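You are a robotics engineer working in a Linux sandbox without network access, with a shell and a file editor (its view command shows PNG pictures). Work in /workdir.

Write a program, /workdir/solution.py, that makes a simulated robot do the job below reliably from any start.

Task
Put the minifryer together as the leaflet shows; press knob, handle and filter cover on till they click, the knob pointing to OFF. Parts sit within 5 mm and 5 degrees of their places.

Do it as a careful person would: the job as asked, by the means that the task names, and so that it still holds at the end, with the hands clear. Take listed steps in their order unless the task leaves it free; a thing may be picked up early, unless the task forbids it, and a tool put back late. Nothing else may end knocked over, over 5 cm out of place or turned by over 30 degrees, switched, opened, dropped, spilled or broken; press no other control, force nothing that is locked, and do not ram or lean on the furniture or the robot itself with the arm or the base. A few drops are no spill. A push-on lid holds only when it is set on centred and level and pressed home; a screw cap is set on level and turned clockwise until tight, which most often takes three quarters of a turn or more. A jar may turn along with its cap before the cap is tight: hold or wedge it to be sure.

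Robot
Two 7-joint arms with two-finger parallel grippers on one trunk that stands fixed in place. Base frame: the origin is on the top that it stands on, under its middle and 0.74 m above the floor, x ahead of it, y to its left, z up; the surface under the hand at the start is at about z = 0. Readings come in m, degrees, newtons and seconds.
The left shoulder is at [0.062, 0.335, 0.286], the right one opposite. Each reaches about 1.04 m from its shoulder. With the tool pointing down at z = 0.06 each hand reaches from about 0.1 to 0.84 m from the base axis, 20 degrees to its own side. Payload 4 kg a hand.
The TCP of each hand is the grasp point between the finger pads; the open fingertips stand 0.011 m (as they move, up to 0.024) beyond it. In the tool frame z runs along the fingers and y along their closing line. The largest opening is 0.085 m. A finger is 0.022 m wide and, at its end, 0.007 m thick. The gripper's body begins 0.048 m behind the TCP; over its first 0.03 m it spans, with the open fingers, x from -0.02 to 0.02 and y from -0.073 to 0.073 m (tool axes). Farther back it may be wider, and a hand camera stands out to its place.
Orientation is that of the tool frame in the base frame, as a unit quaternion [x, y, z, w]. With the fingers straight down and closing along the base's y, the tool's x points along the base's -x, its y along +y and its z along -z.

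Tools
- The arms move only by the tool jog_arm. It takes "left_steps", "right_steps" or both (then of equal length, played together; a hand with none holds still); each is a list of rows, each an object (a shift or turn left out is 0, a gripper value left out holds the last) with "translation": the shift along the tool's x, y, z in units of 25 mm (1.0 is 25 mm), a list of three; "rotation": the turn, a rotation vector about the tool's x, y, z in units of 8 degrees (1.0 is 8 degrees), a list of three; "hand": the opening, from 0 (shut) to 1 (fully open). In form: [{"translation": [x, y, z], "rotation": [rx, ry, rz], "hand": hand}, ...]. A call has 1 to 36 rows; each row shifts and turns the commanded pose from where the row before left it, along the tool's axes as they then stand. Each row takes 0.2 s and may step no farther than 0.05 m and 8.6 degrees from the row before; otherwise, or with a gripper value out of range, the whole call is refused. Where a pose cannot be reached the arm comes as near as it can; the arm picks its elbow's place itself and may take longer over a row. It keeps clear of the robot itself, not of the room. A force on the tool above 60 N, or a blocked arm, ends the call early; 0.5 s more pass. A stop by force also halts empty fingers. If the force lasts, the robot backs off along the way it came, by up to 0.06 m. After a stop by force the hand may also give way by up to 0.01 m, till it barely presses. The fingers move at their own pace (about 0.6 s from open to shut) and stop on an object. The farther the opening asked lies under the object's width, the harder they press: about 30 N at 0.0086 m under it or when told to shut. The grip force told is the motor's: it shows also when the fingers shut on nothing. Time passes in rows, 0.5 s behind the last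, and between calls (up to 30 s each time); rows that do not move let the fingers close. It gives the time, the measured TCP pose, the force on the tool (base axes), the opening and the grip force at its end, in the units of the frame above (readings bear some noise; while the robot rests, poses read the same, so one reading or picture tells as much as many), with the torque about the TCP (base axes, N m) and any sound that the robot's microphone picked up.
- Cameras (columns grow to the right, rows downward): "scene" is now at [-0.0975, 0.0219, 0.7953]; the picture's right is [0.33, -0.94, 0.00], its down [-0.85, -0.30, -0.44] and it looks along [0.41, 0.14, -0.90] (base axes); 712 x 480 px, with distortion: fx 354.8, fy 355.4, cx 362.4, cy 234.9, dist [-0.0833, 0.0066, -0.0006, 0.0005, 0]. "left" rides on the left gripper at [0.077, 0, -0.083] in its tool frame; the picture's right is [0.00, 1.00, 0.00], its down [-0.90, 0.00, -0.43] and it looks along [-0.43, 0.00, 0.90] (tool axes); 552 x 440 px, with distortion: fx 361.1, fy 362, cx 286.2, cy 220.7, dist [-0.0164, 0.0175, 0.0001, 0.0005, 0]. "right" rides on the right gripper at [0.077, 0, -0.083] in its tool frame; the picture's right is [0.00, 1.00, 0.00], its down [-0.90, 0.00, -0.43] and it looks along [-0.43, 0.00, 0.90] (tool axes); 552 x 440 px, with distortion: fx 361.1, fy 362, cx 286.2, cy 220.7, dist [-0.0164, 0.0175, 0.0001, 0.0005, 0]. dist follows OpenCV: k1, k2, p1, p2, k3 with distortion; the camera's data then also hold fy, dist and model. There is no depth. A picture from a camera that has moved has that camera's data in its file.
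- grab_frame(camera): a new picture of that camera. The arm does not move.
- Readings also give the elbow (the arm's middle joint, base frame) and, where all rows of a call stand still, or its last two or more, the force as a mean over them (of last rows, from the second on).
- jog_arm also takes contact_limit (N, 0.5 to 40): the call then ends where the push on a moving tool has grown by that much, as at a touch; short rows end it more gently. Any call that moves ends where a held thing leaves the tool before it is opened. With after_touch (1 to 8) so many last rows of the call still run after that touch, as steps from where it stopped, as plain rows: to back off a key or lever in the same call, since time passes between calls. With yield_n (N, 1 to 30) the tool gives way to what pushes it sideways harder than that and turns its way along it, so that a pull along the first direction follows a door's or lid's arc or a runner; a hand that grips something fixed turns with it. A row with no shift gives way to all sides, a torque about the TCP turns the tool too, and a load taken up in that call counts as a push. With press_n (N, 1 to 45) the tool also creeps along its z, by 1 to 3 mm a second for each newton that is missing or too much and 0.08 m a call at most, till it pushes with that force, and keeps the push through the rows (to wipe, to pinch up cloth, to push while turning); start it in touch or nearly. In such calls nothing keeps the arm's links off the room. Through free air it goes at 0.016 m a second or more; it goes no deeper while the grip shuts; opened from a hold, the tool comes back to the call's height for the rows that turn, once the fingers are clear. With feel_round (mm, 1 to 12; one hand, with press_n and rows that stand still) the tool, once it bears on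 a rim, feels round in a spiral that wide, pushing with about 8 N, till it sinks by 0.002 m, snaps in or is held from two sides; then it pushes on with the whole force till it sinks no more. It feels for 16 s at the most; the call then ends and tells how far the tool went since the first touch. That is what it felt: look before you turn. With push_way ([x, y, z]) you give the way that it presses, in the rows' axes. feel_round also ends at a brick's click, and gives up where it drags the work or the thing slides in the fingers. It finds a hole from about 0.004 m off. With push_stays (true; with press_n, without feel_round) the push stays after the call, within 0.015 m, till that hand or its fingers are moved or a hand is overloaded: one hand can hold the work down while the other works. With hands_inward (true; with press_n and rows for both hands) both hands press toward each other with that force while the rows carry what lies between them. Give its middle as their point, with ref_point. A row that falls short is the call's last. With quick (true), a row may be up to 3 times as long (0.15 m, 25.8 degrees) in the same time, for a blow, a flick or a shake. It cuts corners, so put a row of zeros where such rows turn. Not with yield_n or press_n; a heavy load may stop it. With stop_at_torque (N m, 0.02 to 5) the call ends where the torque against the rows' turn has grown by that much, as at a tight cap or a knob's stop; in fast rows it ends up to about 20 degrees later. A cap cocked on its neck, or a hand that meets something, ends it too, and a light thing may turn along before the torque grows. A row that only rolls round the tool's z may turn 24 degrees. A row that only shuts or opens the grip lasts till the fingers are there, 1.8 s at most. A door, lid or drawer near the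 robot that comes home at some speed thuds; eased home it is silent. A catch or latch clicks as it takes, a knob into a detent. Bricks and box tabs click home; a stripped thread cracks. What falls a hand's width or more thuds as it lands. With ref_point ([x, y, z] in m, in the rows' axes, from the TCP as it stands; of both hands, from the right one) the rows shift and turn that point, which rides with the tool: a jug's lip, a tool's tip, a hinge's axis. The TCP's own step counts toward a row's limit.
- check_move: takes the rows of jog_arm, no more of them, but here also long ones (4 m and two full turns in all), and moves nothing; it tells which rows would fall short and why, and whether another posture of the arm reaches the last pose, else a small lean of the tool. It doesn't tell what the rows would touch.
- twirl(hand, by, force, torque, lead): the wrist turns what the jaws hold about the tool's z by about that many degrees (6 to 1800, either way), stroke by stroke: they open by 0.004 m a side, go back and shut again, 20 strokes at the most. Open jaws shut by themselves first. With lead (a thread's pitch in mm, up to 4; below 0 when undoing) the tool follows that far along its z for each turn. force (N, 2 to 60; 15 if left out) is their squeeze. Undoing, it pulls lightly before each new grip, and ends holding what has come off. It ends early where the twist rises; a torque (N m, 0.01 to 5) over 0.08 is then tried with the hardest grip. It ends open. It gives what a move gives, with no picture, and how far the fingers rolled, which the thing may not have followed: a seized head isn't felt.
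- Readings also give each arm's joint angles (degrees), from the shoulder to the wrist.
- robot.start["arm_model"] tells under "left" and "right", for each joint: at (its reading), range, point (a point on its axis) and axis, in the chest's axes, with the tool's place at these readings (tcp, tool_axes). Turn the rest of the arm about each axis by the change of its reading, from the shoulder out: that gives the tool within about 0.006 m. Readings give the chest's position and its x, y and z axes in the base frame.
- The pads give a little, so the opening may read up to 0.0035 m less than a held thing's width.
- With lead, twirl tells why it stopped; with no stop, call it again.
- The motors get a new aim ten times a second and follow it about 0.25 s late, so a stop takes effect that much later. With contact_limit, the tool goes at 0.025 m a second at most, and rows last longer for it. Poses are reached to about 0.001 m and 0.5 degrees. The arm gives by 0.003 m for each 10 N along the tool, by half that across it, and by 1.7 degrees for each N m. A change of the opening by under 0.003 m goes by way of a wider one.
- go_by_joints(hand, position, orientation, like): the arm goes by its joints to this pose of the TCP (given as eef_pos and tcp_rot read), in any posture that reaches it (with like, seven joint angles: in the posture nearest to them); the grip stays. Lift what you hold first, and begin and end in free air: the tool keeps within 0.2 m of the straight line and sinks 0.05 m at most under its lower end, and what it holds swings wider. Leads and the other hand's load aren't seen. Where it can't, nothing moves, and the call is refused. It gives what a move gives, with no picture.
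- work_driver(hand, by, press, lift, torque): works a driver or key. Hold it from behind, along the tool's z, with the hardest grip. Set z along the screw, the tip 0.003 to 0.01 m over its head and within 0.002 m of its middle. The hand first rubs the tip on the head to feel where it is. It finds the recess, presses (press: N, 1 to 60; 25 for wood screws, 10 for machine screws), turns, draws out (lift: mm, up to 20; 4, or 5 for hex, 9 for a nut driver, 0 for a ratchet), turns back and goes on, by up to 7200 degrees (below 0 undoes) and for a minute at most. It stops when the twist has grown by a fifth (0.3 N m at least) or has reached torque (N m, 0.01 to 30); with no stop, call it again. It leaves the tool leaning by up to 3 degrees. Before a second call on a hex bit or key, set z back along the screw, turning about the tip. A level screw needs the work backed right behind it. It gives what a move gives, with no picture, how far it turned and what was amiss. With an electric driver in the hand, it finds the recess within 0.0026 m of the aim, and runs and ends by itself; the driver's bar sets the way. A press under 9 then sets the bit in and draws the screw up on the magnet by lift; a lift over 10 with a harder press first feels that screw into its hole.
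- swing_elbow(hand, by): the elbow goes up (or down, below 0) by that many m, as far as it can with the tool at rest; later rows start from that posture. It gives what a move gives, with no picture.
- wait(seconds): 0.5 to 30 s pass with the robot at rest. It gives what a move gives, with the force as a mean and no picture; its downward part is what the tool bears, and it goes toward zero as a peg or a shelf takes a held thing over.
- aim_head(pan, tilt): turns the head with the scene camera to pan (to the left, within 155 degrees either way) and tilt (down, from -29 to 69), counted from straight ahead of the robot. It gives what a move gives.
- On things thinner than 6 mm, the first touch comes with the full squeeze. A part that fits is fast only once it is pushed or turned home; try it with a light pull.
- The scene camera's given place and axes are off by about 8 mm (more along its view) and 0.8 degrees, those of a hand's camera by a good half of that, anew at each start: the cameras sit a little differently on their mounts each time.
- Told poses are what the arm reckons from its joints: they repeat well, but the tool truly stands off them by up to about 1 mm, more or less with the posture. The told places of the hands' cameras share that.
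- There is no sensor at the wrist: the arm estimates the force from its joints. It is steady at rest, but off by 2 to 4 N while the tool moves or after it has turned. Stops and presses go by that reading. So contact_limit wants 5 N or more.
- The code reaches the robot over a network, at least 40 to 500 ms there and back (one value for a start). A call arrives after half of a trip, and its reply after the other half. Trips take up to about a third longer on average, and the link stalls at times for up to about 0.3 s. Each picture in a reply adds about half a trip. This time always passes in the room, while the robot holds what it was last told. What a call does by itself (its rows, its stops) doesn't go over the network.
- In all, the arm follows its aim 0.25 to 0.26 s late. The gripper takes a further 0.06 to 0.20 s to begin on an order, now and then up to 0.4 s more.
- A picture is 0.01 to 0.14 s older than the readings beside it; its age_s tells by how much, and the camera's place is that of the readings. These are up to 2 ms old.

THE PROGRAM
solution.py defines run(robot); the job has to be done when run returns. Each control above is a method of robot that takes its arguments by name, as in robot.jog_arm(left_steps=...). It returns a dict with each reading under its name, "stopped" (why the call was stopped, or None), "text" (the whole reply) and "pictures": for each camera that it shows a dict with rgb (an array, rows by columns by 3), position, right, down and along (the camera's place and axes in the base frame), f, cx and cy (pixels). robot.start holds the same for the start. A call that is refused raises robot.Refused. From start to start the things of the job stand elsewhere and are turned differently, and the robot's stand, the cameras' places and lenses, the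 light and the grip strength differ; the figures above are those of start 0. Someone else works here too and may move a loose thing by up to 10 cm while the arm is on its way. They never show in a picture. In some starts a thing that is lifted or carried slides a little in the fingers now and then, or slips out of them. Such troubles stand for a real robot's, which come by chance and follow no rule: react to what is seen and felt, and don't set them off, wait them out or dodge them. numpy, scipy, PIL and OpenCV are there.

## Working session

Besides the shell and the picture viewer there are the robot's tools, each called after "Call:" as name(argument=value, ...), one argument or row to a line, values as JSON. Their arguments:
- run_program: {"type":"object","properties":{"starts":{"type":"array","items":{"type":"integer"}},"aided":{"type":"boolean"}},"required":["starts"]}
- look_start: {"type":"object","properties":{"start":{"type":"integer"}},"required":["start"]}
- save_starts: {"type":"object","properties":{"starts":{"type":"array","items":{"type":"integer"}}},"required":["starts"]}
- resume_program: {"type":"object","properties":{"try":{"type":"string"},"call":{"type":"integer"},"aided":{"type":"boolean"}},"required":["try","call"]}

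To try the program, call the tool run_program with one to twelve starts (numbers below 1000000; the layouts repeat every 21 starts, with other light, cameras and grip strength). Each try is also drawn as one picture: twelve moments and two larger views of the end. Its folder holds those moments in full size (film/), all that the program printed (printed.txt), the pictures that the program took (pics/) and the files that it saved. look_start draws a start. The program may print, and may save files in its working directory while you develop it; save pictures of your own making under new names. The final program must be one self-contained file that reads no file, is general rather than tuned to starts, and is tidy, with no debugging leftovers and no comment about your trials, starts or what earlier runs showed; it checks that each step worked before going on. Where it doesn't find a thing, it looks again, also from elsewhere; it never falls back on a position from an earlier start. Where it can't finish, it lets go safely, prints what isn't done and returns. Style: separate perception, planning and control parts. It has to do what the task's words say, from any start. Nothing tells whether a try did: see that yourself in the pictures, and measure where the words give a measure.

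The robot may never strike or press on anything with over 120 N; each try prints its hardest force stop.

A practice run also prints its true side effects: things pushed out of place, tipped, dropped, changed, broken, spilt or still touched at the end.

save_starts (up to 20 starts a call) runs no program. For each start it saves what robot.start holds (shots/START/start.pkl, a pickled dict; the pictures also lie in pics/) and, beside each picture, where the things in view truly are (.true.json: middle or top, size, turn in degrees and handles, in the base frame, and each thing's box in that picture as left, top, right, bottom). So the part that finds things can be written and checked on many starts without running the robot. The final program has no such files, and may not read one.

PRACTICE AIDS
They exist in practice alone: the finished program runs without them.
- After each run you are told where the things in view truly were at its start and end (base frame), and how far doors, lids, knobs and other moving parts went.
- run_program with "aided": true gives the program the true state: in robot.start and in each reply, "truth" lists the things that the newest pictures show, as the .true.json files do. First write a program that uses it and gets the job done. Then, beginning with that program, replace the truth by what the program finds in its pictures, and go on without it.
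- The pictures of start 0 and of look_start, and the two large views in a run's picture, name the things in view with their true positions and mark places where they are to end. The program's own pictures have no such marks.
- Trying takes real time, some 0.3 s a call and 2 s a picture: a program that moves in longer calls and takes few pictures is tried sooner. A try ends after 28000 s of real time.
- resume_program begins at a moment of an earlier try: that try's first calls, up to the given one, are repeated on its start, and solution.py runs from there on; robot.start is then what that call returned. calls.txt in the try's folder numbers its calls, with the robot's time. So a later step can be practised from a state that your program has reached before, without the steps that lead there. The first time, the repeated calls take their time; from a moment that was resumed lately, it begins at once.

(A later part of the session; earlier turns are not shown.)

```bash
cd /workdir; cat src/41_job.py src/40_hand.py
```

```text
# Poses from which the left hand sees the table (x, y, z, yaw, lean); the right hand's are mirrored.
LOOKOUTS = ((0.36, 0.30, 0.42, 80, 15), (0.48, 0.32, 0.40, 125, 15), (0.36, 0.25, 0.42, 180, -10),
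            (0.33, 0.15, 0.42, -90, 0), (0.40, 0.10, 0.40, 30, -5))
REST = (0.33, 0.33, 0.76, 180, -50)
ATTEMPTS = 6


def station(side, x, y, z, yaw, lean):
    mirror = 1 if side == "left" else -1
    return shift(x, mirror * y, z) @ turn(Z, mirror * yaw) @ turn(Y, 180 - lean)


class Job:
    """The steps of the assembly. One hand works at a time, while the other rests out of its way."""

    def __init__(self, robot):
        self.hands = {side: Hand(robot, side) for side in ("left", "right")}
        self.arms = {side: hand.arm for side, hand in self.hands.items()}
        self.scene = Scene({side: arm.shoulder for side, arm in self.arms.items()})
        self.hand = self.hands["right"]
        self.held = None  # the pose, in the tool frame, of the part in the fingers

    # ---- Looking

    def look(self):
        view = self.hand.picture()
        view.correct(nudge(self.scene.mounts[view.hand]))
        return view

    def use(self, side):
        if side != self.hand.side:
            self.rest()
            self.hands[side].reply = self.hand.reply
            self.hand = self.hands[side]
        if self.hand.width < FULL_OPENING - 2 * MM:
            self.hand.open(FULL_OPENING)

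    def rest(self):
        self.hand.travel(station(self.hand.side, *REST))

    def tour(self, offset=(0, 0, 0, 0, 0)):
        views = []
        for side in self.hands:
            self.use(side)
            for lookout in LOOKOUTS:
                self.hand.travel(station(side, *np.add(lookout, offset)))
                views.append(self.look())
        return views

    def survey(self):
        views = []
        for offset in ((0, 0, 0, 0, 0), (-0.06, 0, -0.02, 25, 0), (-0.02, -0.04, 0.03, -25, 0)):
            views += self.tour(offset)
            self.scene.survey(views)
            if len(self.scene.places) == len(PLAINEST_FIRST):
                return

    def look_around(self):
        """Pictures from where the hand is, and from either side of there."""
        here, views = self.hand.tool, [self.look()]
        for side in (1, -1):
            aside = here @ shift(0.05, side * 0.07, -0.04)
            if self.hand.arm.solve([aside])[1][0] > 3:
                self.hand.move(aside)
                views.append(self.look())
        return views

    def search(self, part):
        """Finds a loose part that is no longer where it was."""
        if not self.scene.locate(part, self.look_around()):
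            views = self.tour()
            self.scene.track_fryer(views)
            if not self.scene.locate(part, views):
                raise Setback(f"the {part.name} is not to be seen")

    def watch_held(self, part, grip):
        """Takes a picture and sees how the part lies in the fingers."""
        view = self.look()
        if abs(self.hand.width - grip.width) > 5 * MM:
            raise Setback(f"the {part.name} is not in the fingers")
        held = self.scene.track_held(part, self.held, view)
        if held is None:
            raise Setback(f"the {part.name} is not seen in the fingers")
        self.held = held
        return view

    # ---- Handling

    def tool_for(self, place):
        return place @ inverse(self.held)

    def approach(self, part, plan, planner):
        """Brings the open fingers round the part; tells whether it was still in its place."""
        hand, scene, grip = self.hand, self.scene, plan.grip
        near = scene.places[part] @ grip.take @ shift(z=-STAND_OFF)
        hand.travel(planner.perch(plan.side, near))
        views = [self.look()]
        if not scene.track(part, views):
            return False
        hand.move(planner.overhead(near))
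        hand.open(grip.width + 2 * grip.play)
        hand.move(near, pace=CARRY_PACE)
        if not scene.track(part, [self.look()]):
            return False
        take = scene.places[part] @ grip.take
        if hand.feel_to(take @ shift(z=-0.8 * STAND_OFF), take) and gap(hand.tool, take)[0] > 2.5 * MM:
            raise Setback(f"the fingers met something on their way to the {part.name}")
        return True

    def pick(self, part, plan, planner):
        hand, grip = self.hand, plan.grip
        hand.open(0)
        self.held = inverse(grip.take)
        self.watch_held(part, grip)
        self.held = inverse(grip.hold) @ grip.take @ self.held
        hand.move(planner.lifted(hand.tool, grip.hold), pace=GENTLE_PACE)
        self.watch_held(part, grip)

    def carry(self, part, plan, planner):
        hold = inverse(self.held)
        end = planner.lifted(plan.goal @ shift(y=-part.shy) @ hold, hold)
        _, tools = planner.route(plan.side, planner.lifted(self.hand.tool, hold), end, hold, plan.grip.width)
        if tools is None:
            raise Setback(f"there is no way to carry the {part.name} as it lies in the fingers")
        self.hand.move(*tools, pace=CARRY_PACE)

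    def aim(self, part, plan, height):
        """Holds the part at a height over its seat, by a picture that shows both; returns the seat."""
        scene = self.scene
        view = self.watch_held(part, plan.grip)
        if not scene.track_fryer([view]):
            raise Setback("the fryer is not where it was")
        if part.host is not HOUSING:
            scene.track(part.host, [view], upright_prior(1, 0.2, 0.2, 0.5))
        seat = nearest_twin(part, scene.seat(part), plan.goal)
        self.hand.move(self.tool_for(seat @ shift(0, -part.shy, height)), pace=GENTLE_PACE)
        return seat

    def height_over(self, seat):
        return (inverse(seat) @ self.hand.tool @ self.held)[2, 3]

    def insert(self, part, plan):
        """Lowers the part onto its seat, and presses it home if it has to click."""
        hand = self.hand
        for _ in range(3):
            for clearance in (0.025, 0.006, 0.004):
                seat = self.aim(part, plan, part.entry + clearance)
            hand.clicked = False
            if part is PAN:
                self.lower_pan(seat, plan.grip)
            else:
                hand.feel_to(*(self.tool_for(seat @ shift(z=z)) for z in (part.entry + 0.004, -0.005)))
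            if not hand.clicked and self.height_over(seat) > part.drop + 3 * MM:
                hand.press(20 if part.clicks else 10, feel_round=4)
            if part.clicks and not hand.clicked:
                hand.press(25)
            if hand.clicked if part.clicks else self.height_over(seat) < part.drop + 3 * MM:
                return
            hand.move(shift(z=part.entry + 0.025 - self.height_over(seat)) @ hand.tool, pace=GENTLE_PACE)
        raise Setback(f"the {part.name} would not go home")

    def lower_pan(self, seat, grip):
        """Inside the housing the hand comes upright, so that its outer finger passes the housing's wall."""
        hand, upright = self.hand, inverse(grip.leave) @ grip.hold @ self.held
        outward = shift(*unit(grip.leave[:3, 3] * X) * 4 * MM)
        if hand.feel_to(self.tool_for(seat @ shift(z=0.035))):
            return
        self.held = upright
        hand.move(self.tool_for(seat @ outward @ shift(z=0.035)), pace=GENTLE_PACE)
        hand.feel_to(self.tool_for(seat @ outward @ shift(z=0.015)), self.tool_for(seat @ shift(z=0.005)),
                     self.tool_for(seat @ shift(z=-0.002)), limit=12)

    def release(self, part, plan, planner):
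        hand = self.hand
        self.scene.places[part] = hand.tool @ self.held
        hand.open(plan.grip.width + 2 * plan.grip.play)
        self.held = None
        hand.move(hand.tool @ shift(z=-STAND_OFF), pace=GENTLE_PACE)
        hand.move(planner.overhead(hand.tool))
        hand.open(FULL_OPENING)

    def inspect(self, part, plan, planner):
        """Sees where the part has come to lie."""
        scene, views = self.scene, [self.look()]
        self.hand.move(planner.perch(plan.side, self.hand.tool))
        views += self.look_around()
        scene.places[part] = nearest_twin(part, scene.seat(part), plan.goal) if plan.seats else plan.goal
        scene.track_fryer(views)
        if part.host is not HOUSING:
            scene.track(part.host, views)
        if not scene.track(part, views, upright_prior(3, 3, 3, 3)):
            raise Setback(f"the {part.name} is not where it was put")

    def install(self, part):
        scene, penalties = self.scene, {}
        for _ in range(ATTEMPTS):
            if part not in scene.places:
                self.search(part)
            planner = Planner(self.arms, part, scene)
            plan = planner.plan(scene.places[part], scene.seat(part), penalties)
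            if plan is None:
                raise Setback(f"no hand can bring the {part.name} to its place")
            self.use(plan.side)
            if not self.approach(part, plan, planner):
                self.hand.move(planner.overhead(self.hand.tool), planner.perch(plan.side, self.hand.tool))
                self.hand.open(FULL_OPENING)
                self.search(part)
                continue
            self.pick(part, plan, planner)
            self.carry(part, plan, planner)
            if plan.seats:
                self.insert(part, plan)
            else:
                self.watch_held(part, plan.grip)
                self.hand.move(self.tool_for(plan.goal @ shift(z=0.025)), pace=CARRY_PACE)
                self.hand.feel_to(self.tool_for(plan.goal @ shift(z=-0.01)))
            self.release(part, plan, planner)
            self.inspect(part, plan, planner)
            if plan.seats:
                scene.fryer.append(part)
                return
        raise Setback(f"the {part.name} could not be fitted")

    def run(self):
        try:
            self.survey()
            for part in STEPS:
                self.install(part)
            self.rest()
        except Setback as setback:
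            print("Not done:", setback)


def run(robot):
    Job(robot).run()
# ======================================================================
# Control
# ======================================================================

MOST_ROWS = 36
FREE_PACE, CARRY_PACE, GENTLE_PACE, TOUCH_PACE = 0.04, 0.025, 0.01, 0.004  # metres a row
TOUCH = 8  # newtons


class Setback(Exception):
    """Something did not go as planned; the step may be tried again."""


class Hand:
    """One arm with its gripper and its camera."""

    def __init__(self, robot, side):
        self.robot, self.side, self.reply = robot, side, robot.start
        chest = pose(np.array(robot.start["chest axes"]).T, robot.start["chest position"])
        self.arm = Arm(robot.start["arm_model"][side], chest)
        self.bias = np.zeros(3)  # from the told place of the tool to the one that its camera is told by
        self.clicked = False

    def call(self, control, **arguments):
        try:
            self.reply = getattr(self.robot, control)(**arguments)
        except self.robot.Refused as refusal:
            raise Setback(f"the {self.side} arm refused: {refusal}") from refusal
        self.clicked |= any(sound in str(self.reply.get("heard")) for sound in ("snap", "click"))
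        return self.reply["stopped"]

    def jog(self, rows, **options):
        return self.call("jog_arm", **{f"{self.side}_steps": rows}, **options)

    @property
    def tool(self):
        axes = Rotation.from_quat(self.reply[f"{self.side}_tcp_rot"]).as_matrix()
        return pose(axes, self.reply[f"{self.side}_eef_pos"] + self.bias)

    @property
    def width(self):
        return float(np.clip(self.reply[f"{self.side}_width"], 0, FULL_OPENING))

    def picture(self):
        self.call("wait", seconds=0.5)
        view = View(self.robot.grab_frame(camera=self.side)["pictures"][self.side], self.side, self.width)
        self.bias = self.bias + view.tool[:3, 3] - self.tool[:3, 3]
        return view

    def follow(self, goals, pace, **options):
        """Moves the tool along straight lines through the goals; returns why it was stopped, or None."""
        poses = [self.tool]
        for goal in goals:
            start, (distance, angle) = poses[-1], gap(poses[-1], goal)
            count = int(max(distance / pace, angle / min(280 * pace, 8))) + 1
            poses += [start @ nudge(step_between(start, goal) * (i + 1) / count) for i in range(count)]
        steps = [step_between(a, b) for a, b in zip(poses, poses[1:])]
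        rows = [{"translation": (step[:3] / 0.025).tolist(), "rotation": (np.degrees(step[3:]) / 8).tolist()}
                for step in steps]
        for first in range(0, len(rows), MOST_ROWS):
            stopped = self.jog(rows[first:first + MOST_ROWS], **options)
            if stopped:
                return stopped
        return None

    def move(self, *goals, pace=FREE_PACE):
        """Moves through free air, and checks that the tool arrived."""
        for _ in range(2):
            stopped = self.follow(goals, pace)
            if stopped:
                raise Setback(f"the {self.side} arm was stopped: {stopped}")
            distance, angle = gap(self.tool, goals[-1])
            if distance < 3 * MM and angle < 1.5:
                return
            if distance > 0.03:
                break
            goals = goals[-1:]
        raise Setback(f"the {self.side} arm fell short of its goal")

    def feel_to(self, *goals, limit=TOUCH):
        """Moves slowly through the goals; tells whether it ended early at a touch."""
        return bool(self.follow(goals, TOUCH_PACE, contact_limit=limit))

    def travel(self, goal):
        """Brings the empty hand from one pose high in the air to another."""
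        if max(gap(self.tool, goal) / np.array([0.005, 2])) < 1:
            return
        stopped = self.call("go_by_joints", hand=self.side, position=goal[:3, 3].tolist(),
                            orientation=Rotation.from_matrix(goal[:3, :3]).as_quat().tolist(),
                            like=self.arm.solve([goal])[0][0].tolist())
        if stopped:
            raise Setback(f"the {self.side} arm was stopped: {stopped}")

    def open(self, width):
        self.jog([{"hand": min(width / FULL_OPENING, 1.0)}, {}, {}])

    def press(self, force, **options):
        """Pushes straight down with the force."""
        self.jog([{}] * 8, press_n=force, push_way=(-self.tool[2, :3]).tolist(), **options)
```

```bash
cd /workdir; cat runs/017_start63/log.txt | cut -c1-260 | head -230
```

```text
  85.8   v10 locate lid True 0.90/5.4 0.90/5.4 0.90/5.4  err(-0.3 -0.5 -3.2 yaw -0.2 tilt 0.2/0)
  85.8   v10 locate housing True 0.75/4.4 0.75/4.4 0.75/4.4  err(0.6 -0.2 -0.8 yaw -0.2 tilt 0.3/0)
  85.8   v10 locate pan True 0.68/2.1 0.68/2.1 0.68/2.1  err(0.3 3.9 -3.2 yaw -0.6 tilt 0.6/0)
  85.8   v10 locate control head True 0.57/3.1 0.57/3.1 0.32/2.9  err(-1.3 -0.1 -0.2 yaw 0.4 tilt 8.0/8)
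  85.8   v10 locate basket True 0.59/3.5 0.59/3.5 0.59/3.5  err(0.8 -0.9 -0.4 yaw -0.7 tilt 0.4/0)
  85.8   v10 locate filter cover True 0.70/4.3 0.70/4.3 0.70/4.3  err(-0.6 -0.2 -2.3 yaw -0.3 tilt 12.2/12)
  85.8   v10 locate handle True 0.93/4.5 0.93/4.5 0.93/4.5  err(-0.0 0.9 -2.9 yaw -0.2 tilt 1.9/0)
  85.8   v10 locate knob True 0.67/3.6 0.66/3.6 0.66/3.6  err(-1.1 0.4 -2.8 yaw -2.8 tilt 3.2/0)
  85.8   v10 locate filter True 0.66/3.1 0.66/3.1 0.66/3.1  err(-0.4 -0.2 -3.6 yaw -0.1 tilt 8.8/10)
  85.8 PLAN pan left grip 18 lean 18 cost 1.4 seat
 130.4   v11 track pan True 0.83/1.0 (0.7 2.3 1.2 | 0.1 -0.1 0.0) err(-0.4 0.9 -0.3 yaw -0.5 tilt 0.5/0)
 133.3     #38 l jog_arm {'hand': 35} z 211.4 w 35.2 F [-1.8, 2.4, 1.3] G 0.1  
 135.4   v12 track pan True 0.83/0.8 (-0.6 0.8 1.1 | 0.4 0.4 0.0) err(-0.0 0.5 0.8 yaw -0.4 tilt 0.1/0)
 139.7     #42 l jog_arm {'contact_limit': 8} z 105.1 w 35.2 F [-0.1, 0.9, -0.1] G 0.0  
 141.3     #43 l jog_arm {'hand': 0} z 105.3 w 10.8 F [0.8, 1.1, -0.5] G 22.9  
 142.4   v13 held pan 0.65/0.3 0.62/0.2 (0.5 -0.3 -0.3 | -0.5 0.4 -0.0) w 10.8 err(-0.2 0.9 1.0 yaw -0.6 tilt 0.8/0)
 147.8   v14 held pan 0.80/0.3 0.81/0.3 (-0.2 -0.9 -0.3 | -0.3 0.2 -0.3) w 10.8 err(-1.7 1.1 2.1 yaw -0.9 tilt 2.1/3)
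 155.3   v15 held pan 0.78/0.3 0.75/0.3 (0.1 0.1 0.1 | -0.0 -0.1 0.3) w 10.8 err(1.0 2.2 2.5 yaw 0.4 tilt 0.0/1)
 155.3   v15 track_fryer housing True 0.73/0.4 (-0.2 0.2 0.1 | -0.0 0.1 -0.3) err(0.7 -0.2 1.0 yaw -0.4 tilt 0.2/0)
 157.8   v16 held pan 0.75/0.3 0.75/0.3 (-0.0 0.1 0.1 | 0.1 -0.1 -0.0) w 10.8 err(1.3 1.3 2.7 yaw 0.4 tilt 0.0/1)
 157.8   v16 track_fryer housing True 0.72/0.3 (0.1 -0.3 0.1 | 0.0 0.1 0.0) err(0.4 -0.4 1.0 yaw -0.4 tilt 0.3/0)
 160.0   v17 held pan 0.75/0.3 0.74/0.3 (-0.0 0.1 0.1 | 0.1 -0.0 -0.1) w 10.8 err(0.6 1.5 2.7 yaw 0.3 tilt 0.0/1)
 160.0   v17 track_fryer housing True 0.72/0.3 (-0.1 -0.1 0.1 | 0.0 0.0 -0.0) err(0.3 -0.3 1.1 yaw -0.4 tilt 0.3/0)
 165.2     #59 l jog_arm {'contact_limit': 8} z 152.2 w 10.8 F [0.0, 0.1, -2.0] G 23.2  
 170.3     #61 l jog_arm {'contact_limit': 12} z 121.1 w 10.8 F [-1.2, -1.7, 2.3] G 22.5  STOP stopped in row 11 (left hand): the force on the tool changed by as much as was asked; the commanded pose now l
 185.9     #62 l jog_arm {'press_n': 10, 'feel_round': 4} z 118.5 w 11.5 F [4.8, -7.4, 3.4] G 22.9  
 188.7     #63 l jog_arm {'hand': 35} z 120.6 w 35.2 F [-1.0, -0.2, -0.1] G 0.0  
 194.2     #67 l jog_arm {'hand': 85} z 211.2 w 85.0 F [-1.1, -1.2, 0.4] G 0.1  
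 202.7   v21 track_fryer housing True 0.51/1.8 0.51/1.7 0.51/1.7 (8.6 -2.4 0.5 | -0.4 -0.7 -4.3) err(0.2 0.5 1.6 yaw 0.3 tilt 0.5/0)
 202.7   v21 track pan True 0.58/2.7 (1.6 2.1 0.1 | 0.2 -0.1 -4.5) err(1.2 12.5 1.2 yaw 0.1 tilt 0.2/0)
 202.7 DONE pan (-10.3 -0.4 -0.4 | -0.2 0.1 -0.2) TRUE(2 -0 -0 yaw 0 tilt 0)
 202.7 PLAN control head right grip 6 lean 10 cost 0.6 seat
 218.5   v22 track control head True 0.77/1.0 (0.6 -0.5 0.0 | 0.1 -0.3 -0.1) err(-0.2 0.3 0.8 yaw 0.2 tilt 8.6/8)
 221.4     #84 r jog_arm {'hand': 58} z 212.3 w 58.0 F [-0.4, 1.4, -1.1] G 0.1  
 223.3   v23 track control head True 0.79/1.0 (-1.3 0.1 -0.4 | 0.0 0.6 0.1) err(-0.2 -0.0 0.4 yaw 0.3 tilt 8.0/8)
 227.7     #88 r jog_arm {'contact_limit': 8} z 142.0 w 58.0 F [0.2, 0.1, 1.3] G 0.0  
 229.2     #89 r jog_arm {'hand': 0} z 142.3 w 46.0 F [1.8, -1.7, 1.3] G 22.9  
 230.3   v24 held control head 0.77/0.8 0.77/0.8 (1.3 -0.3 -0.8 | -0.0 -0.4 -0.0) w 46.0 err(-0.4 0.2 0.2 yaw 0.1 tilt 8.0/8)
 235.3   v25 held control head 0.79/0.8 0.80/0.8 (0.1 0.9 -0.1 | 0.3 -0.0 0.0) w 46.0 err(-0.8 0.2 -1.3 yaw 0.1 tilt 8.1/8)
 243.1   v26 held control head 0.73/0.8 0.68/0.8 (-0.4 -0.2 0.1 | -0.0 0.2 -0.1) w 46.0 err(-1.3 1.7 -0.1 yaw 0.1 tilt 0.0/0)
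 243.1   v26 track_fryer housing True 0.54/0.5 0.35/0.6 0.31/0.5 (-7.8 -2.5 -1.7 | 1.3 -0.0 180.0) err(-10.7 8.3 -0.2 yaw -179.7 tilt 0.3/0)
 258.9   v27 held control head 0.70/0.8 0.70/0.8 (0.8 -0.6 -0.1 | -0.3 -0.3 0.1) w 46.0 err(-1.5 -0.8 0.5 yaw -0.4 tilt 0.0/0)
 258.9   v27 track_fryer housing True 0.46/0.5 (-0.8 -0.6 0.6 | -0.1 -0.1 0.1) err(-10.2 7.4 0.4 yaw -179.6 tilt 0.4/0)
 261.2   v28 held control head 0.68/0.8 0.68/0.8 (-0.2 0.0 0.0 | 0.0 0.1 0.0) w 46.0 err(-1.4 -0.5 0.5 yaw 0.1 tilt 0.0/0)
 261.2   v28 track_fryer housing True 0.51/0.4 (0.0 -0.2 0.3 | -0.0 -0.0 0.0) err(-10.1 7.3 0.7 yaw -179.6 tilt 0.4/0)
 263.7     #106 r jog_arm {'contact_limit': 8} z 260.9 w 46.0 F [-0.3, 0.9, -2.5] G 23.0  STOP stopped in row 5 (right hand): the force on the tool changed by as much as was asked; the commanded pose now l
 280.9     #107 r jog_arm {'press_n': 10, 'feel_round': 4} z 260.8 w 46.0 F [-1.0, -2.0, 3.6] G 22.5  
 283.9   v29 held control head 0.72/0.8 0.72/0.8 (-0.1 -0.3 0.0 | -0.1 0.0 0.0) w 46.0 err(-1.6 -0.5 1.0 yaw 0.4 tilt 0.0/0)
 283.9   v29 track_fryer housing True 0.49/0.5 (0.4 0.5 0.2 | -0.0 -0.1 0.1) err(-10.6 7.6 0.9 yaw -179.5 tilt 0.5/0)
 286.0   v30 held control head 0.73/0.8 0.73/0.8 (0.1 0.2 -0.0 | 0.1 -0.0 -0.0) w 46.0 err(-1.6 -0.9 0.8 yaw 0.4 tilt 0.0/0)
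 286.0   v30 track_fryer housing True 0.49/0.5 (-0.1 -0.2 0.4 | -0.0 -0.1 0.0) err(-10.5 7.5 1.3 yaw -179.4 tilt 0.6/0)
 288.3   v31 held control head 0.71/0.8 0.71/0.8 (0.0 0.1 -0.0 | 0.0 0.0 0.0) w 46.0 err(-1.7 -1.3 -0.0 yaw 0.4 tilt 0.0/0)
 288.3   v31 track_fryer housing True 0.57/0.4 (-0.1 -0.0 -0.5 | -0.0 -0.0 -0.2) err(-10.5 7.4 0.8 yaw -179.6 tilt 0.6/0)
 290.9     #119 r jog_arm {'contact_limit': 8} z 261.0 w 46.0 F [-0.2, -0.7, -2.1] G 22.9  STOP stopped in row 4 (right hand): the force on the tool changed by as much as was asked; the commanded pose now l
 308.1     #120 r jog_arm {'press_n': 10, 'feel_round': 4} z 261.0 w 46.0 F [0.5, -3.2, 3.6] G 22.7  
 311.2   v32 held control head 0.72/0.8 0.72/0.8 (-0.4 -1.0 0.1 | -0.4 0.2 -0.1) w 46.0 err(-1.1 -1.6 0.5 yaw -0.2 tilt 0.0/0)
 311.2   v32 track_fryer housing True 0.48/0.5 (0.2 0.2 0.2 | 0.0 -0.1 0.2) err(-10.7 7.5 1.1 yaw -179.4 tilt 0.6/0)
 313.2   v33 held control head 0.72/0.8 0.71/0.8 (0.3 1.0 -0.1 | 0.4 -0.1 -0.0) w 46.0 err(-1.1 -1.3 0.4 yaw 0.3 tilt 0.0/0)
 313.2   v33 track_fryer housing True 0.50/0.5 (0.2 0.1 -0.0 | 0.0 -0.0 -0.1) err(-10.7 7.7 1.0 yaw -179.6 tilt 0.7/0)
 315.5   v34 held control head 0.70/0.8 0.70/0.8 (0.0 0.1 -0.0 | 0.0 -0.0 0.0) w 46.0 err(-1.6 -0.6 0.5 yaw 0.3 tilt 0.0/0)
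 315.5   v34 track_fryer housing True 0.56/0.4 (-0.0 0.0 0.1 | -0.0 -0.0 0.0) err(-10.7 7.7 1.1 yaw -179.5 tilt 0.7/0)
 318.1     #132 r jog_arm {'contact_limit': 8} z 260.7 w 46.0 F [0.0, -0.1, -3.4] G 22.7  STOP stopped in row 5 (right hand): the force on the tool changed by as much as was asked; the commanded pose now l
 335.3     #133 r jog_arm {'press_n': 10, 'feel_round': 4} z 260.6 w 46.0 F [-1.3, -1.3, 3.2] G 23.5  
 336.5 SETBACK the control head would not go home
 336.5 END real 362 s pan TRUE(2 -0 -0 yaw 0 tilt 0) control head TRUE(-8 -227 101 yaw -180 tilt 0) knob TRUE(343 -347 -174 yaw -158 tilt 0) basket TRUE(-290 27 -27 yaw -80 tilt 0) handle TRUE(-55 -82 -126 yaw 120 tilt 0) lid TRUE(222 61 -106 yaw 5 tilt 0) fil
```

```bash
cd /workdir; cat src/00_geometry.py src/10_shape.py src/11_parts.py
```

```text
"""Assembles the minifryer in the leaflet's order.

The file has five parts: geometry, models, perception, planning and control.
Poses are 4 x 4 matrices in metres; the models are drawn in millimetres.
"""
import itertools
from dataclasses import dataclass, replace
from functools import cached_property, lru_cache

import cv2
import numpy as np
from scipy.linalg import block_diag
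from scipy.spatial.transform import Rotation

# ======================================================================
# Geometry
# ======================================================================

MM = 0.001
X, Y, Z = np.eye(3)


def unit(v):
    return v / np.maximum(np.linalg.norm(v, axis=-1, keepdims=True), 1e-12)


def dot(a, b):
    return np.einsum("...i,...i->...", a, b)


def pose(rotation=np.eye(3), position=(0, 0, 0)):
    result = np.eye(4)
    result[:3, :3] = rotation
    result[:3, 3] = position
    return result


def shift(x=0.0, y=0.0, z=0.0):
    return pose(position=(x, y, z))


def turn(axis, degrees):
    return pose(Rotation.from_rotvec(np.radians(degrees) * np.asarray(axis, float)).as_matrix())


def inverse(frame):
    return pose(frame[:3, :3].T, -frame[:3, :3].T @ frame[:3, 3])


def apply(frame, points):
    return np.asarray(points) @ frame[:3, :3].T + frame[:3, 3]


def nudge(step):
    """The pose that shifts by step[:3] and turns by the rotation vector step[3:6]."""
    return pose(Rotation.from_rotvec(step[3:6]).as_matrix(), step[:3])


def step_between(a, b):
    """The step for which a @ nudge(step) is b."""
    change = inverse(a) @ b
    return np.r_[change[:3, 3], Rotation.from_matrix(change[:3, :3]).as_rotvec()]


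def gap(a, b):
    """The distance (m) and the angle (degrees) between two poses."""
    step = step_between(a, b)
    return np.linalg.norm(step[:3]), np.degrees(np.linalg.norm(step[3:]))


def yaw_of(frame):
    return np.degrees(np.arctan2(frame[1, 0] - frame[0, 1], frame[0, 0] + frame[1, 1]))


def tilt_of(frame):
    return np.degrees(np.arccos(np.clip(frame[2, 2], -1, 1)))


def wrap(degrees):
    return (degrees + 180) % 360 - 180


def level(frame):
    return shift(*frame[:3, 3]) @ turn(Z, yaw_of(frame))


def box_corners(boxes):
    """The eight corners of each box; a box is a pair of lowest and highest corner."""
    picks = np.array(list(itertools.product((0, 1), repeat=3)))
    return np.asarray(boxes)[:, picks, np.arange(3)]


def separation(boxes_a, frame_a, boxes_b, frame_b):
    """The least gap between two sets of boxes; below 0 by as much as they overlap."""
    axes_a, axes_b = frame_a[:3, :3].T, frame_b[:3, :3].T
    crossed = np.cross(axes_a[:, None], axes_b).reshape(9, 3)
    axes = np.concatenate([axes_a, axes_b, unit(crossed[dot(crossed, crossed) > 1e-6])])
    (middle_a, half_a), (middle_b, half_b) = (
        (apply(frame, boxes.mean(axis=1)) @ axes.T, np.ptp(boxes, axis=1) / 2 @ np.abs(axes @ frame[:3, :3]).T)
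        for boxes, frame in ((boxes_a, frame_a), (boxes_b, frame_b)))
    return (np.abs(middle_a[:, None] - middle_b) - half_a[:, None] - half_b).max(axis=2).min()


def extent(boxes, frame):
    """The lowest and the highest x, y and z that the boxes reach."""
    corners = apply(frame, box_corners(boxes))
    return corners.min(axis=(0, 1)), corners.max(axis=(0, 1))


def rays_blocked(eye, points, boxes):
    """For each point and box, whether the box lies between the eye and the point."""
    rays = points - eye
    scale = 1 / np.where(np.abs(rays) < 1e-9, 1e-9, rays).T.copy()[..., None]
    low, high = ((boxes[:, end] - eye).T.copy()[:, None] * scale for end in (0, 1))
    enter, leave = np.minimum(low, high).max(axis=0), np.maximum(low, high).min(axis=0)
    reach = 1 - 0.8 * MM / np.linalg.norm(rays, axis=1, keepdims=True)
    return (enter < leave) & (enter < reach) & (leave > 0)


# ======================================================================
# Models
# ======================================================================

ANY, DARK, LIGHT, RED, PALE = range(5)  # how the inside of an edge differs from its outside
OUTLINE, CREASE, PAINT, WIRE = range(4)  # why an edge shows


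def rounded_rectangle(xs, ys, corner, spacing):
    """Points along a rounded rectangle at z = 0, and their outward normals."""
    centres = np.array([[xs[1] - corner, ys[1] - corner, 0], [xs[0] + corner, ys[1] - corner, 0],
                        [xs[0] + corner, ys[0] + corner, 0], [xs[1] - corner, ys[0] + corner, 0]])
    points, normals = [], []
    for side in range(4):
        a, b = centres[side], centres[(side + 1) % 4]
        count = round(corner * np.pi / 2 / spacing)
        places = [(a, side + (i + 0.5) / count) for i in range(count)]
        count = round(np.linalg.norm(b - a) / spacing)
        places += [(a + (b - a) * (i + 0.5) / count, side + 1) for i in range(count)]
        for centre, quarters in places:
            normals.append(np.cos(quarters * np.pi / 2) * X + np.sin(quarters * np.pi / 2) * Y)
            points.append(centre + corner * normals[-1])
    return np.array(points), np.array(normals)


class Shape:
    """A rigid thing: samples of the edges that show in pictures, and boxes that fill it.

    An edge is a strip of a cylinder (of radius 0 if it is sharp) between two faces.
    """

    def __init__(self, spacing):
        self.spacing = spacing
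        self.edges = {}
        self.boxes = np.zeros((0, 2, 3))
        self.opaque = np.zeros(0, bool)
        self.mesh = np.zeros((0, 3))  # points amid a dense field of edges
        self.halo = 0.0  # how far beyond its boxes it hides or blurs the edges of other things

    def box(self, xs, ys, zs, opaque=True):
        self.boxes = np.concatenate([self.boxes, [np.sort([xs, ys, zs]).T * MM]])
        self.opaque = np.append(self.opaque, opaque)
        return len(self.boxes) - 1

    def add(self, points, tangent, face_a, face_b, radius, kind, look, owner=-1):
        count = len(points)
        vectors = dict(point=points * MM, tangent=tangent, face_a=face_a, face_b=face_b)
        scalars = dict(radius=radius * MM, kind=kind, look=look, owner=owner)
        new = {key: np.broadcast_to(value, (count, 3)) for key, value in vectors.items()}
        new.update({key: np.full(count, value) for key, value in scalars.items()})
        self.edges = {key: np.concatenate([self.edges.get(key, value[:0]), value]) for key, value in new.items()}

    def line(self, a, b, face_a, face_b, radius, kind, look, owner=-1):
        a, b = np.array(a, float), np.array(b, float)
        count = max(1, round(np.linalg.norm(b - a) / self.spacing))
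        points = a + np.outer((np.arange(count) + 0.5) / count, b - a)
        self.add(points, unit(b - a), face_a, face_b, radius, kind, look, owner)

    def ring(self, xs, ys, z, corner, kind, look, radius=0, up=1, out=1, owner=-1):
        """A level edge round a rounded rectangle; out = -1 makes it the rim of a hole."""
        points, normals = rounded_rectangle(xs, ys, corner, self.spacing)
        points = points - out * radius * normals + (z - up * radius) * Z
        self.add(points, np.cross(Z, normals), up * Z, out * normals, radius, kind, look, owner)

    def block(self, xs, ys, zs, look, radius=0, corner=0, kind=OUTLINE, solid=True, ends=(-1, 1)):
        """An upright prism with its edges rounded by radius and its corners by corner."""
        corner = max(corner, radius)
        inset = 0.3 * corner * np.array([1, -1])
        owner = self.box(xs + inset, ys + inset, zs) if solid else -1
        for up in ends:
            self.ring(xs, ys, zs[max(up, 0)], corner, kind, look, radius, up, owner=owner)
        for sx, sy in itertools.product((-1, 1), repeat=2):
            x, y = xs[max(sx, 0)] - sx * corner, ys[max(sy, 0)] - sy * corner
            self.line((x, y, zs[0] + radius), (x, y, zs[1] - radius), sx * X, sy * Y, corner, OUTLINE, look, owner)

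    def walls(self, xs, ys, zs, thickness, opaque=True):
        for end, inward in ((0, thickness), (1, -thickness)):
            self.box((xs[end], xs[end] + inward), ys, zs, opaque)
            self.box(xs, (ys[end], ys[end] + inward), zs, opaque)

    def post(self, x, y, radius, zs):
        for wide, deep in ((1, 0.4), (0.92, 0.71), (0.71, 0.92), (0.4, 1)):
            self.box(span(wide * radius, x), span(deep * radius, y), zs)

    def tub(self, half_x, half_y, zs, corner, thickness):
        """Walls round the origin, with a post in each rounded corner."""
        for side in (-1, 1):
            self.box((side * half_x, side * (half_x - thickness)), span(half_y - 0.75 * corner), zs)
            self.box(span(half_x - 0.75 * corner), (side * half_y, side * (half_y - thickness)), zs)
            for end in (-1, 1):
                post = 0.3 * corner + np.array([0, 0.7 * thickness])
                self.box(side * (half_x - post), end * (half_y - post), zs)

    def spot(self, x, y, z, radius, look):
        self.ring(span(radius, x), span(radius, y), z, radius, PAINT, look)

    def loop(self, xs, ys, z, stroke):
        """A white oval of the lettering."""
        corner = 0.49 * min(np.ptp(xs), np.ptp(ys))
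        self.ring(xs, ys, z, corner, PAINT, LIGHT)
        self.ring(xs - span(stroke), ys - span(stroke), z, corner - stroke, PAINT, DARK)

    def wire(self, corners, radius, bend):
        """A bent rod, whose bends take up the length bend on each side of a corner."""
        corners = np.array(corners, float)
        for a, b in zip(corners, corners[1:]):
            along = unit(b - a) * bend
            owner = self.box(*np.c_[np.minimum(a, b) - radius, np.maximum(a, b) + radius], opaque=False)
            self.line(a + along, b - along, Z, Z, radius, WIRE, ANY, owner)
            self.line(b - along, a + along, Z, Z, radius, WIRE, ANY, owner)

    def hoop(self, xs, ys, z, corner, radius):
        points, normals = rounded_rectangle(xs, ys, corner, self.spacing)
        for side in (-1, 1):
            self.add(points + z * Z, side * np.cross(Z, normals), Z, Z, radius, WIRE, ANY)

    @cached_property
    def bounds(self):
        return np.array([self.boxes[:, 0].min(axis=0), self.boxes[:, 1].max(axis=0)])

    @cached_property
    def plan(self):
        """Some 70 points on the level edges that face upward, and their directions in degrees."""
        points, tangent = self.contours(10 * Z)[0], self.edges["tangent"]
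        hidden = rays_blocked(10 * Z, points + 6 * MM * Z, self.boxes[self.opaque] + span(4 * MM)[:, None] * (X + Y))
        index = np.flatnonzero((self.edges["face_a"][:, 2] > 0.9) & (np.abs(tangent[:, 2]) < 0.1) & ~hidden.any(axis=1))
        picked, distance = [index[0]], np.inf
        for _ in range(min(len(index), 70) - 1):
            distance = np.minimum(distance, np.linalg.norm(points[index] - points[picked[-1]], axis=1))
            picked.append(index[distance.argmax()])
        return points[picked], np.degrees(np.arctan2(tangent[picked, 1], tangent[picked, 0]))

    def contours(self, eye):
        """Each edge sample as seen from eye: its point, outward direction, look and whether it shows."""
        edges = self.edges
        kind, face_a, face_b = edges["kind"], edges["face_a"], edges["face_b"]
        sight = unit(eye - edges["point"])
        facing_a, facing_b = dot(face_a, sight), dot(face_b, sight)
        outward = unit(np.cross(edges["tangent"], sight))
        away = np.where((kind == PAINT)[:, None], face_b, face_a + face_b)
        outward[(kind != WIRE) & (dot(outward, away) < 0)] *= -1
        outline = (kind <= CREASE) & (facing_a * facing_b < 0)
        crease = (kind == CREASE) & (np.minimum(facing_a, facing_b) > 0.2)
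        shows = outline | crease | (kind == WIRE) | ((kind == PAINT) & (facing_a > 0.2))
        shows &= np.abs(dot(edges["tangent"], sight)) < 0.95
        bulge = np.where(crease[:, None], unit(away), outward)
        points = edges["point"] + edges["radius"][:, None] * bulge
        return points, outward, np.where(crease, ANY, edges["look"]), shows


def span(half, centre=0):
    return np.array([centre - half, centre + half])


def merge(things, frame):
    """One shape, given in the frame, from (shape, pose) pairs that stand parallel to it."""
    whole, pieces = Shape(0), []
    for shape, place in things:
        into = inverse(frame) @ place
        owner = shape.edges["owner"]
        pieces.append({**shape.edges, "point": apply(into, shape.edges["point"]),
                       "owner": np.where(owner < 0, -1, owner + len(whole.boxes))})
        whole.boxes = np.concatenate([whole.boxes, shape.boxes + into[:3, 3]])
        whole.opaque = np.append(whole.opaque, shape.opaque)
    whole.edges = {key: np.concatenate([piece[key] for piece in pieces]) for key in pieces[0]}
    return whole


# Every part stands on z = 0 of its own frame. In the finished fryer all frames are
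# parallel, with +y toward the control head and -x toward its OFF mark.

def housing_shape():
    shape = Shape(5)
    shape.hoop(span(81.8), span(86.7), 117.3, 14.0, 1.7)
    shape.block(span(83), span(88), (14, 116), ANY, corner=9.5, solid=False, ends=())
    shape.tub(82, 87, (8, 117), 14, 2)
    shape.block(span(85.5), span(90.5), (0, 14.0), DARK, radius=3, corner=5.0)
    shape.spacing = 3
    shape.block(span(20.0), (-127.9, -88), (97.0, 124.0), DARK, radius=4.7)
    socket = span(34.5), (87, 136.2), (8.0, 100.0)
    shape.block(*socket, DARK, solid=False, ends=(1,))
    shape.walls(*socket, 3)
    return shape


def pan_shape():
    shape = Shape(5)
    flange = span(84.0), span(89.0), (98.8, 99.8)
    shape.block(*flange, DARK, corner=22.0, solid=False)
    shape.ring(span(72.9), span(77.9), flange[2][1], 11.2, CREASE, ANY, out=-1)
    shape.block(span(74.0), span(79.5), (0, 96), DARK, radius=4.0, corner=14.0, solid=False, ends=(-1,))
    shape.tub(83, 88, (98, 99), 22, 9)
    shape.tub(74, 79, (1, 98), 13, 1)
    shape.box(span(69), span(74), (1, 3))
    shape.halo = 3 * MM
    return shape


def head_shape():
    shape = Shape(4)
    waist, top = 71.0, 146.0
    shape.block(span(49.6), span(22.7), (waist, top), DARK, radius=4.7)
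    shape.block(span(29.0), span(17.8, -0.6), (0, waist), DARK, radius=1.5, ends=(-1,))
    riser, back, arm, floor = 20.0, -46.0, 98.5, 4.5
    wide, narrow, tip = 54.0, 20.0, -172.6
    half = [(riser, -20, arm), (riser, back, arm), (riser, back, floor), (wide, -64.0, floor),
            (wide, tip, floor), (narrow, tip, floor), (narrow, -86.0, floor)]
    shape.wire(half + [(-x, y, z) for x, y, z in reversed(half)], 2.5, 8)
    shape.spacing = 2
    shaft = 2.8
    shape.block(span(shaft), span(shaft), (top, 154.0), ANY, corner=shaft, ends=(1,))
    shape.spot(40.4, -11.2, top + 0.5, 2.7, RED)
    shape.spacing, ink = 1.2, top + 0.3
    shape.loop((-35.6, -29.9), (-2.9, 3.2), ink, 1.3)
    for x in (-28.9, -23.9):
        shape.ring((x, x + 1.3), (-2.6, 3.0), ink, 0, PAINT, LIGHT)
        for y, out in ((3.0, Y), (2.0, -Y), (0.3, Y), (-0.7, -Y)):
            shape.line((x + 2, y, ink), (x + 5, y, ink), Z, out, 0, PAINT, LIGHT)
    shape.ring((20.8, 22.7), (-3.4, 3.4), ink, 0, PAINT, LIGHT)
    shape.loop((24.7, 29.5), (-1.2, 3.7), ink, 1.5)
    shape.loop((30.4, 35.2), (-3.4, 3.7), ink, 1.5)
    shape.loop((19.1, 22.8), (12.2, 17.1), ink, 1.3)
    return shape


def knob_shape():
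    shape = Shape(2)
    disc, waist, top = 16.0, 10.3, 22.3
    shape.block(span(disc), span(disc), (0, waist), RED, radius=1.2, corner=disc)
    shape.block(span(15.0), span(6.0), (waist, top), RED, radius=2.5, ends=(1,))
    shape.spacing = 1
    shape.ring((-13.5, -1.9), span(1.2), top, 0, PAINT, PALE)
    return shape


def basket_shape():
    shape = Shape(4)
    shape.hoop(span(63.0), span(63.0), 60.5, 10.8, 1.0)
    shape.walls(span(64), span(64), (0, 60), 4, opaque=False)
    shape.box(span(60), span(60), (0, 2), opaque=False)
    shape.mesh = np.array(list(itertools.product(range(-54, 55, 27), range(-54, 55, 27), (8, 56)))) * MM
    shape.spacing = 2
    strap, root, tip, under, deck = span(10.8), -62.8, -121.8, 89.0, 91.0
    shape.block(strap, (root - 2.0, root), (64, under), ANY, ends=())
    shape.block(strap, (tip, root), (under, deck), ANY)
    shape.block(span(7.0), span(5.0, -108.0), (deck, 103.3), ANY, radius=2.0, ends=(1,))
    return shape


def handle_shape():
    shape = Shape(3)
    top = 18.0
    shape.block(span(12.8), (-84.7, 11.7), (0, top), DARK, radius=2.5)
    shape.spacing = 2
    shape.spot(0, 0, top + 0.7, 6.9, RED)
    return shape


def lid_shape():
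    shape = Shape(5)
    deck = 26.0
    shape.block(span(83.1), span(88.1), (6.7, deck), ANY, kind=CREASE)
    shape.box(span(70), span(75), (0, 6), opaque=False)
    shape.spacing = 3
    shape.block(span(40.0), span(8.0, -8.0), (deck, 52.0), DARK, radius=4.2, ends=(1,))
    shape.ring(span(50.0), (-76.0, -30.0), deck + 0.6, 0, PAINT, DARK)
    vent, wide, deep, wall, mouth, top = 52.0, 33.0, 23.0, 3.0, 12.0, 35.5
    for sx in (-1, 1):
        owner = shape.box((sx * wide, sx * (wide - wall)), span(deep, vent), (deck, top))
        for z, up in ((deck, -Z), (top, Z)):
            for x, y, out in ((wide, deep, sx * X), (wide - wall, deep - wall, -sx * X)):
                shape.line((sx * x, vent - y, z), (sx * x, vent + y, z), up, out, 0, OUTLINE, DARK, owner)
        for sy in (-1, 1):
            owner = shape.box((sx * mouth, sx * wide), (vent + sy * deep, vent + sy * (deep - wall)), (deck, top))
            for z, up in ((deck, -Z), (top, Z)):
                for x, y, out in ((wide, deep, sy * Y), (wide - wall, deep - wall, -sy * Y)):
                    ends = (sx * mouth, vent + sy * y, z), (sx * x, vent + sy * y, z)
                    shape.line(*ends, up, out, 0, OUTLINE, DARK, owner)
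    for slot in range(-5, 6, 2):
        shape.ring(span(2.5, slot * 4.2), span(14.2, vent), deck + 0.4, 2, PAINT, DARK)
    return shape


def filter_shape():
    shape = Shape(2)
    shape.block(span(28.2), span(18.2), (0, 8.6), ANY, kind=CREASE)
    return shape


def cover_shape():
    shape = Shape(3)
    top = 13.0
    shape.block(span(36.0), span(26.0), (11, top), ANY, kind=CREASE, ends=(1,))
    shape.block(span(36.0), span(26.0), (0, 11), ANY, corner=3.0, ends=(-1,))
    for slot in range(-5, 6, 2):
        shape.ring(span(2.6, slot * 4.2), span(14.4), top + 0.7, 2, PAINT, DARK)
    return shape


BOARD_THICKNESS = 8 * MM


def board_shape(width):
    shape = Shape(10)
    shape.block(span(width / 2), span(170), (0, BOARD_THICKNESS / MM), ANY, kind=CREASE, ends=(1,))
    return shape
```

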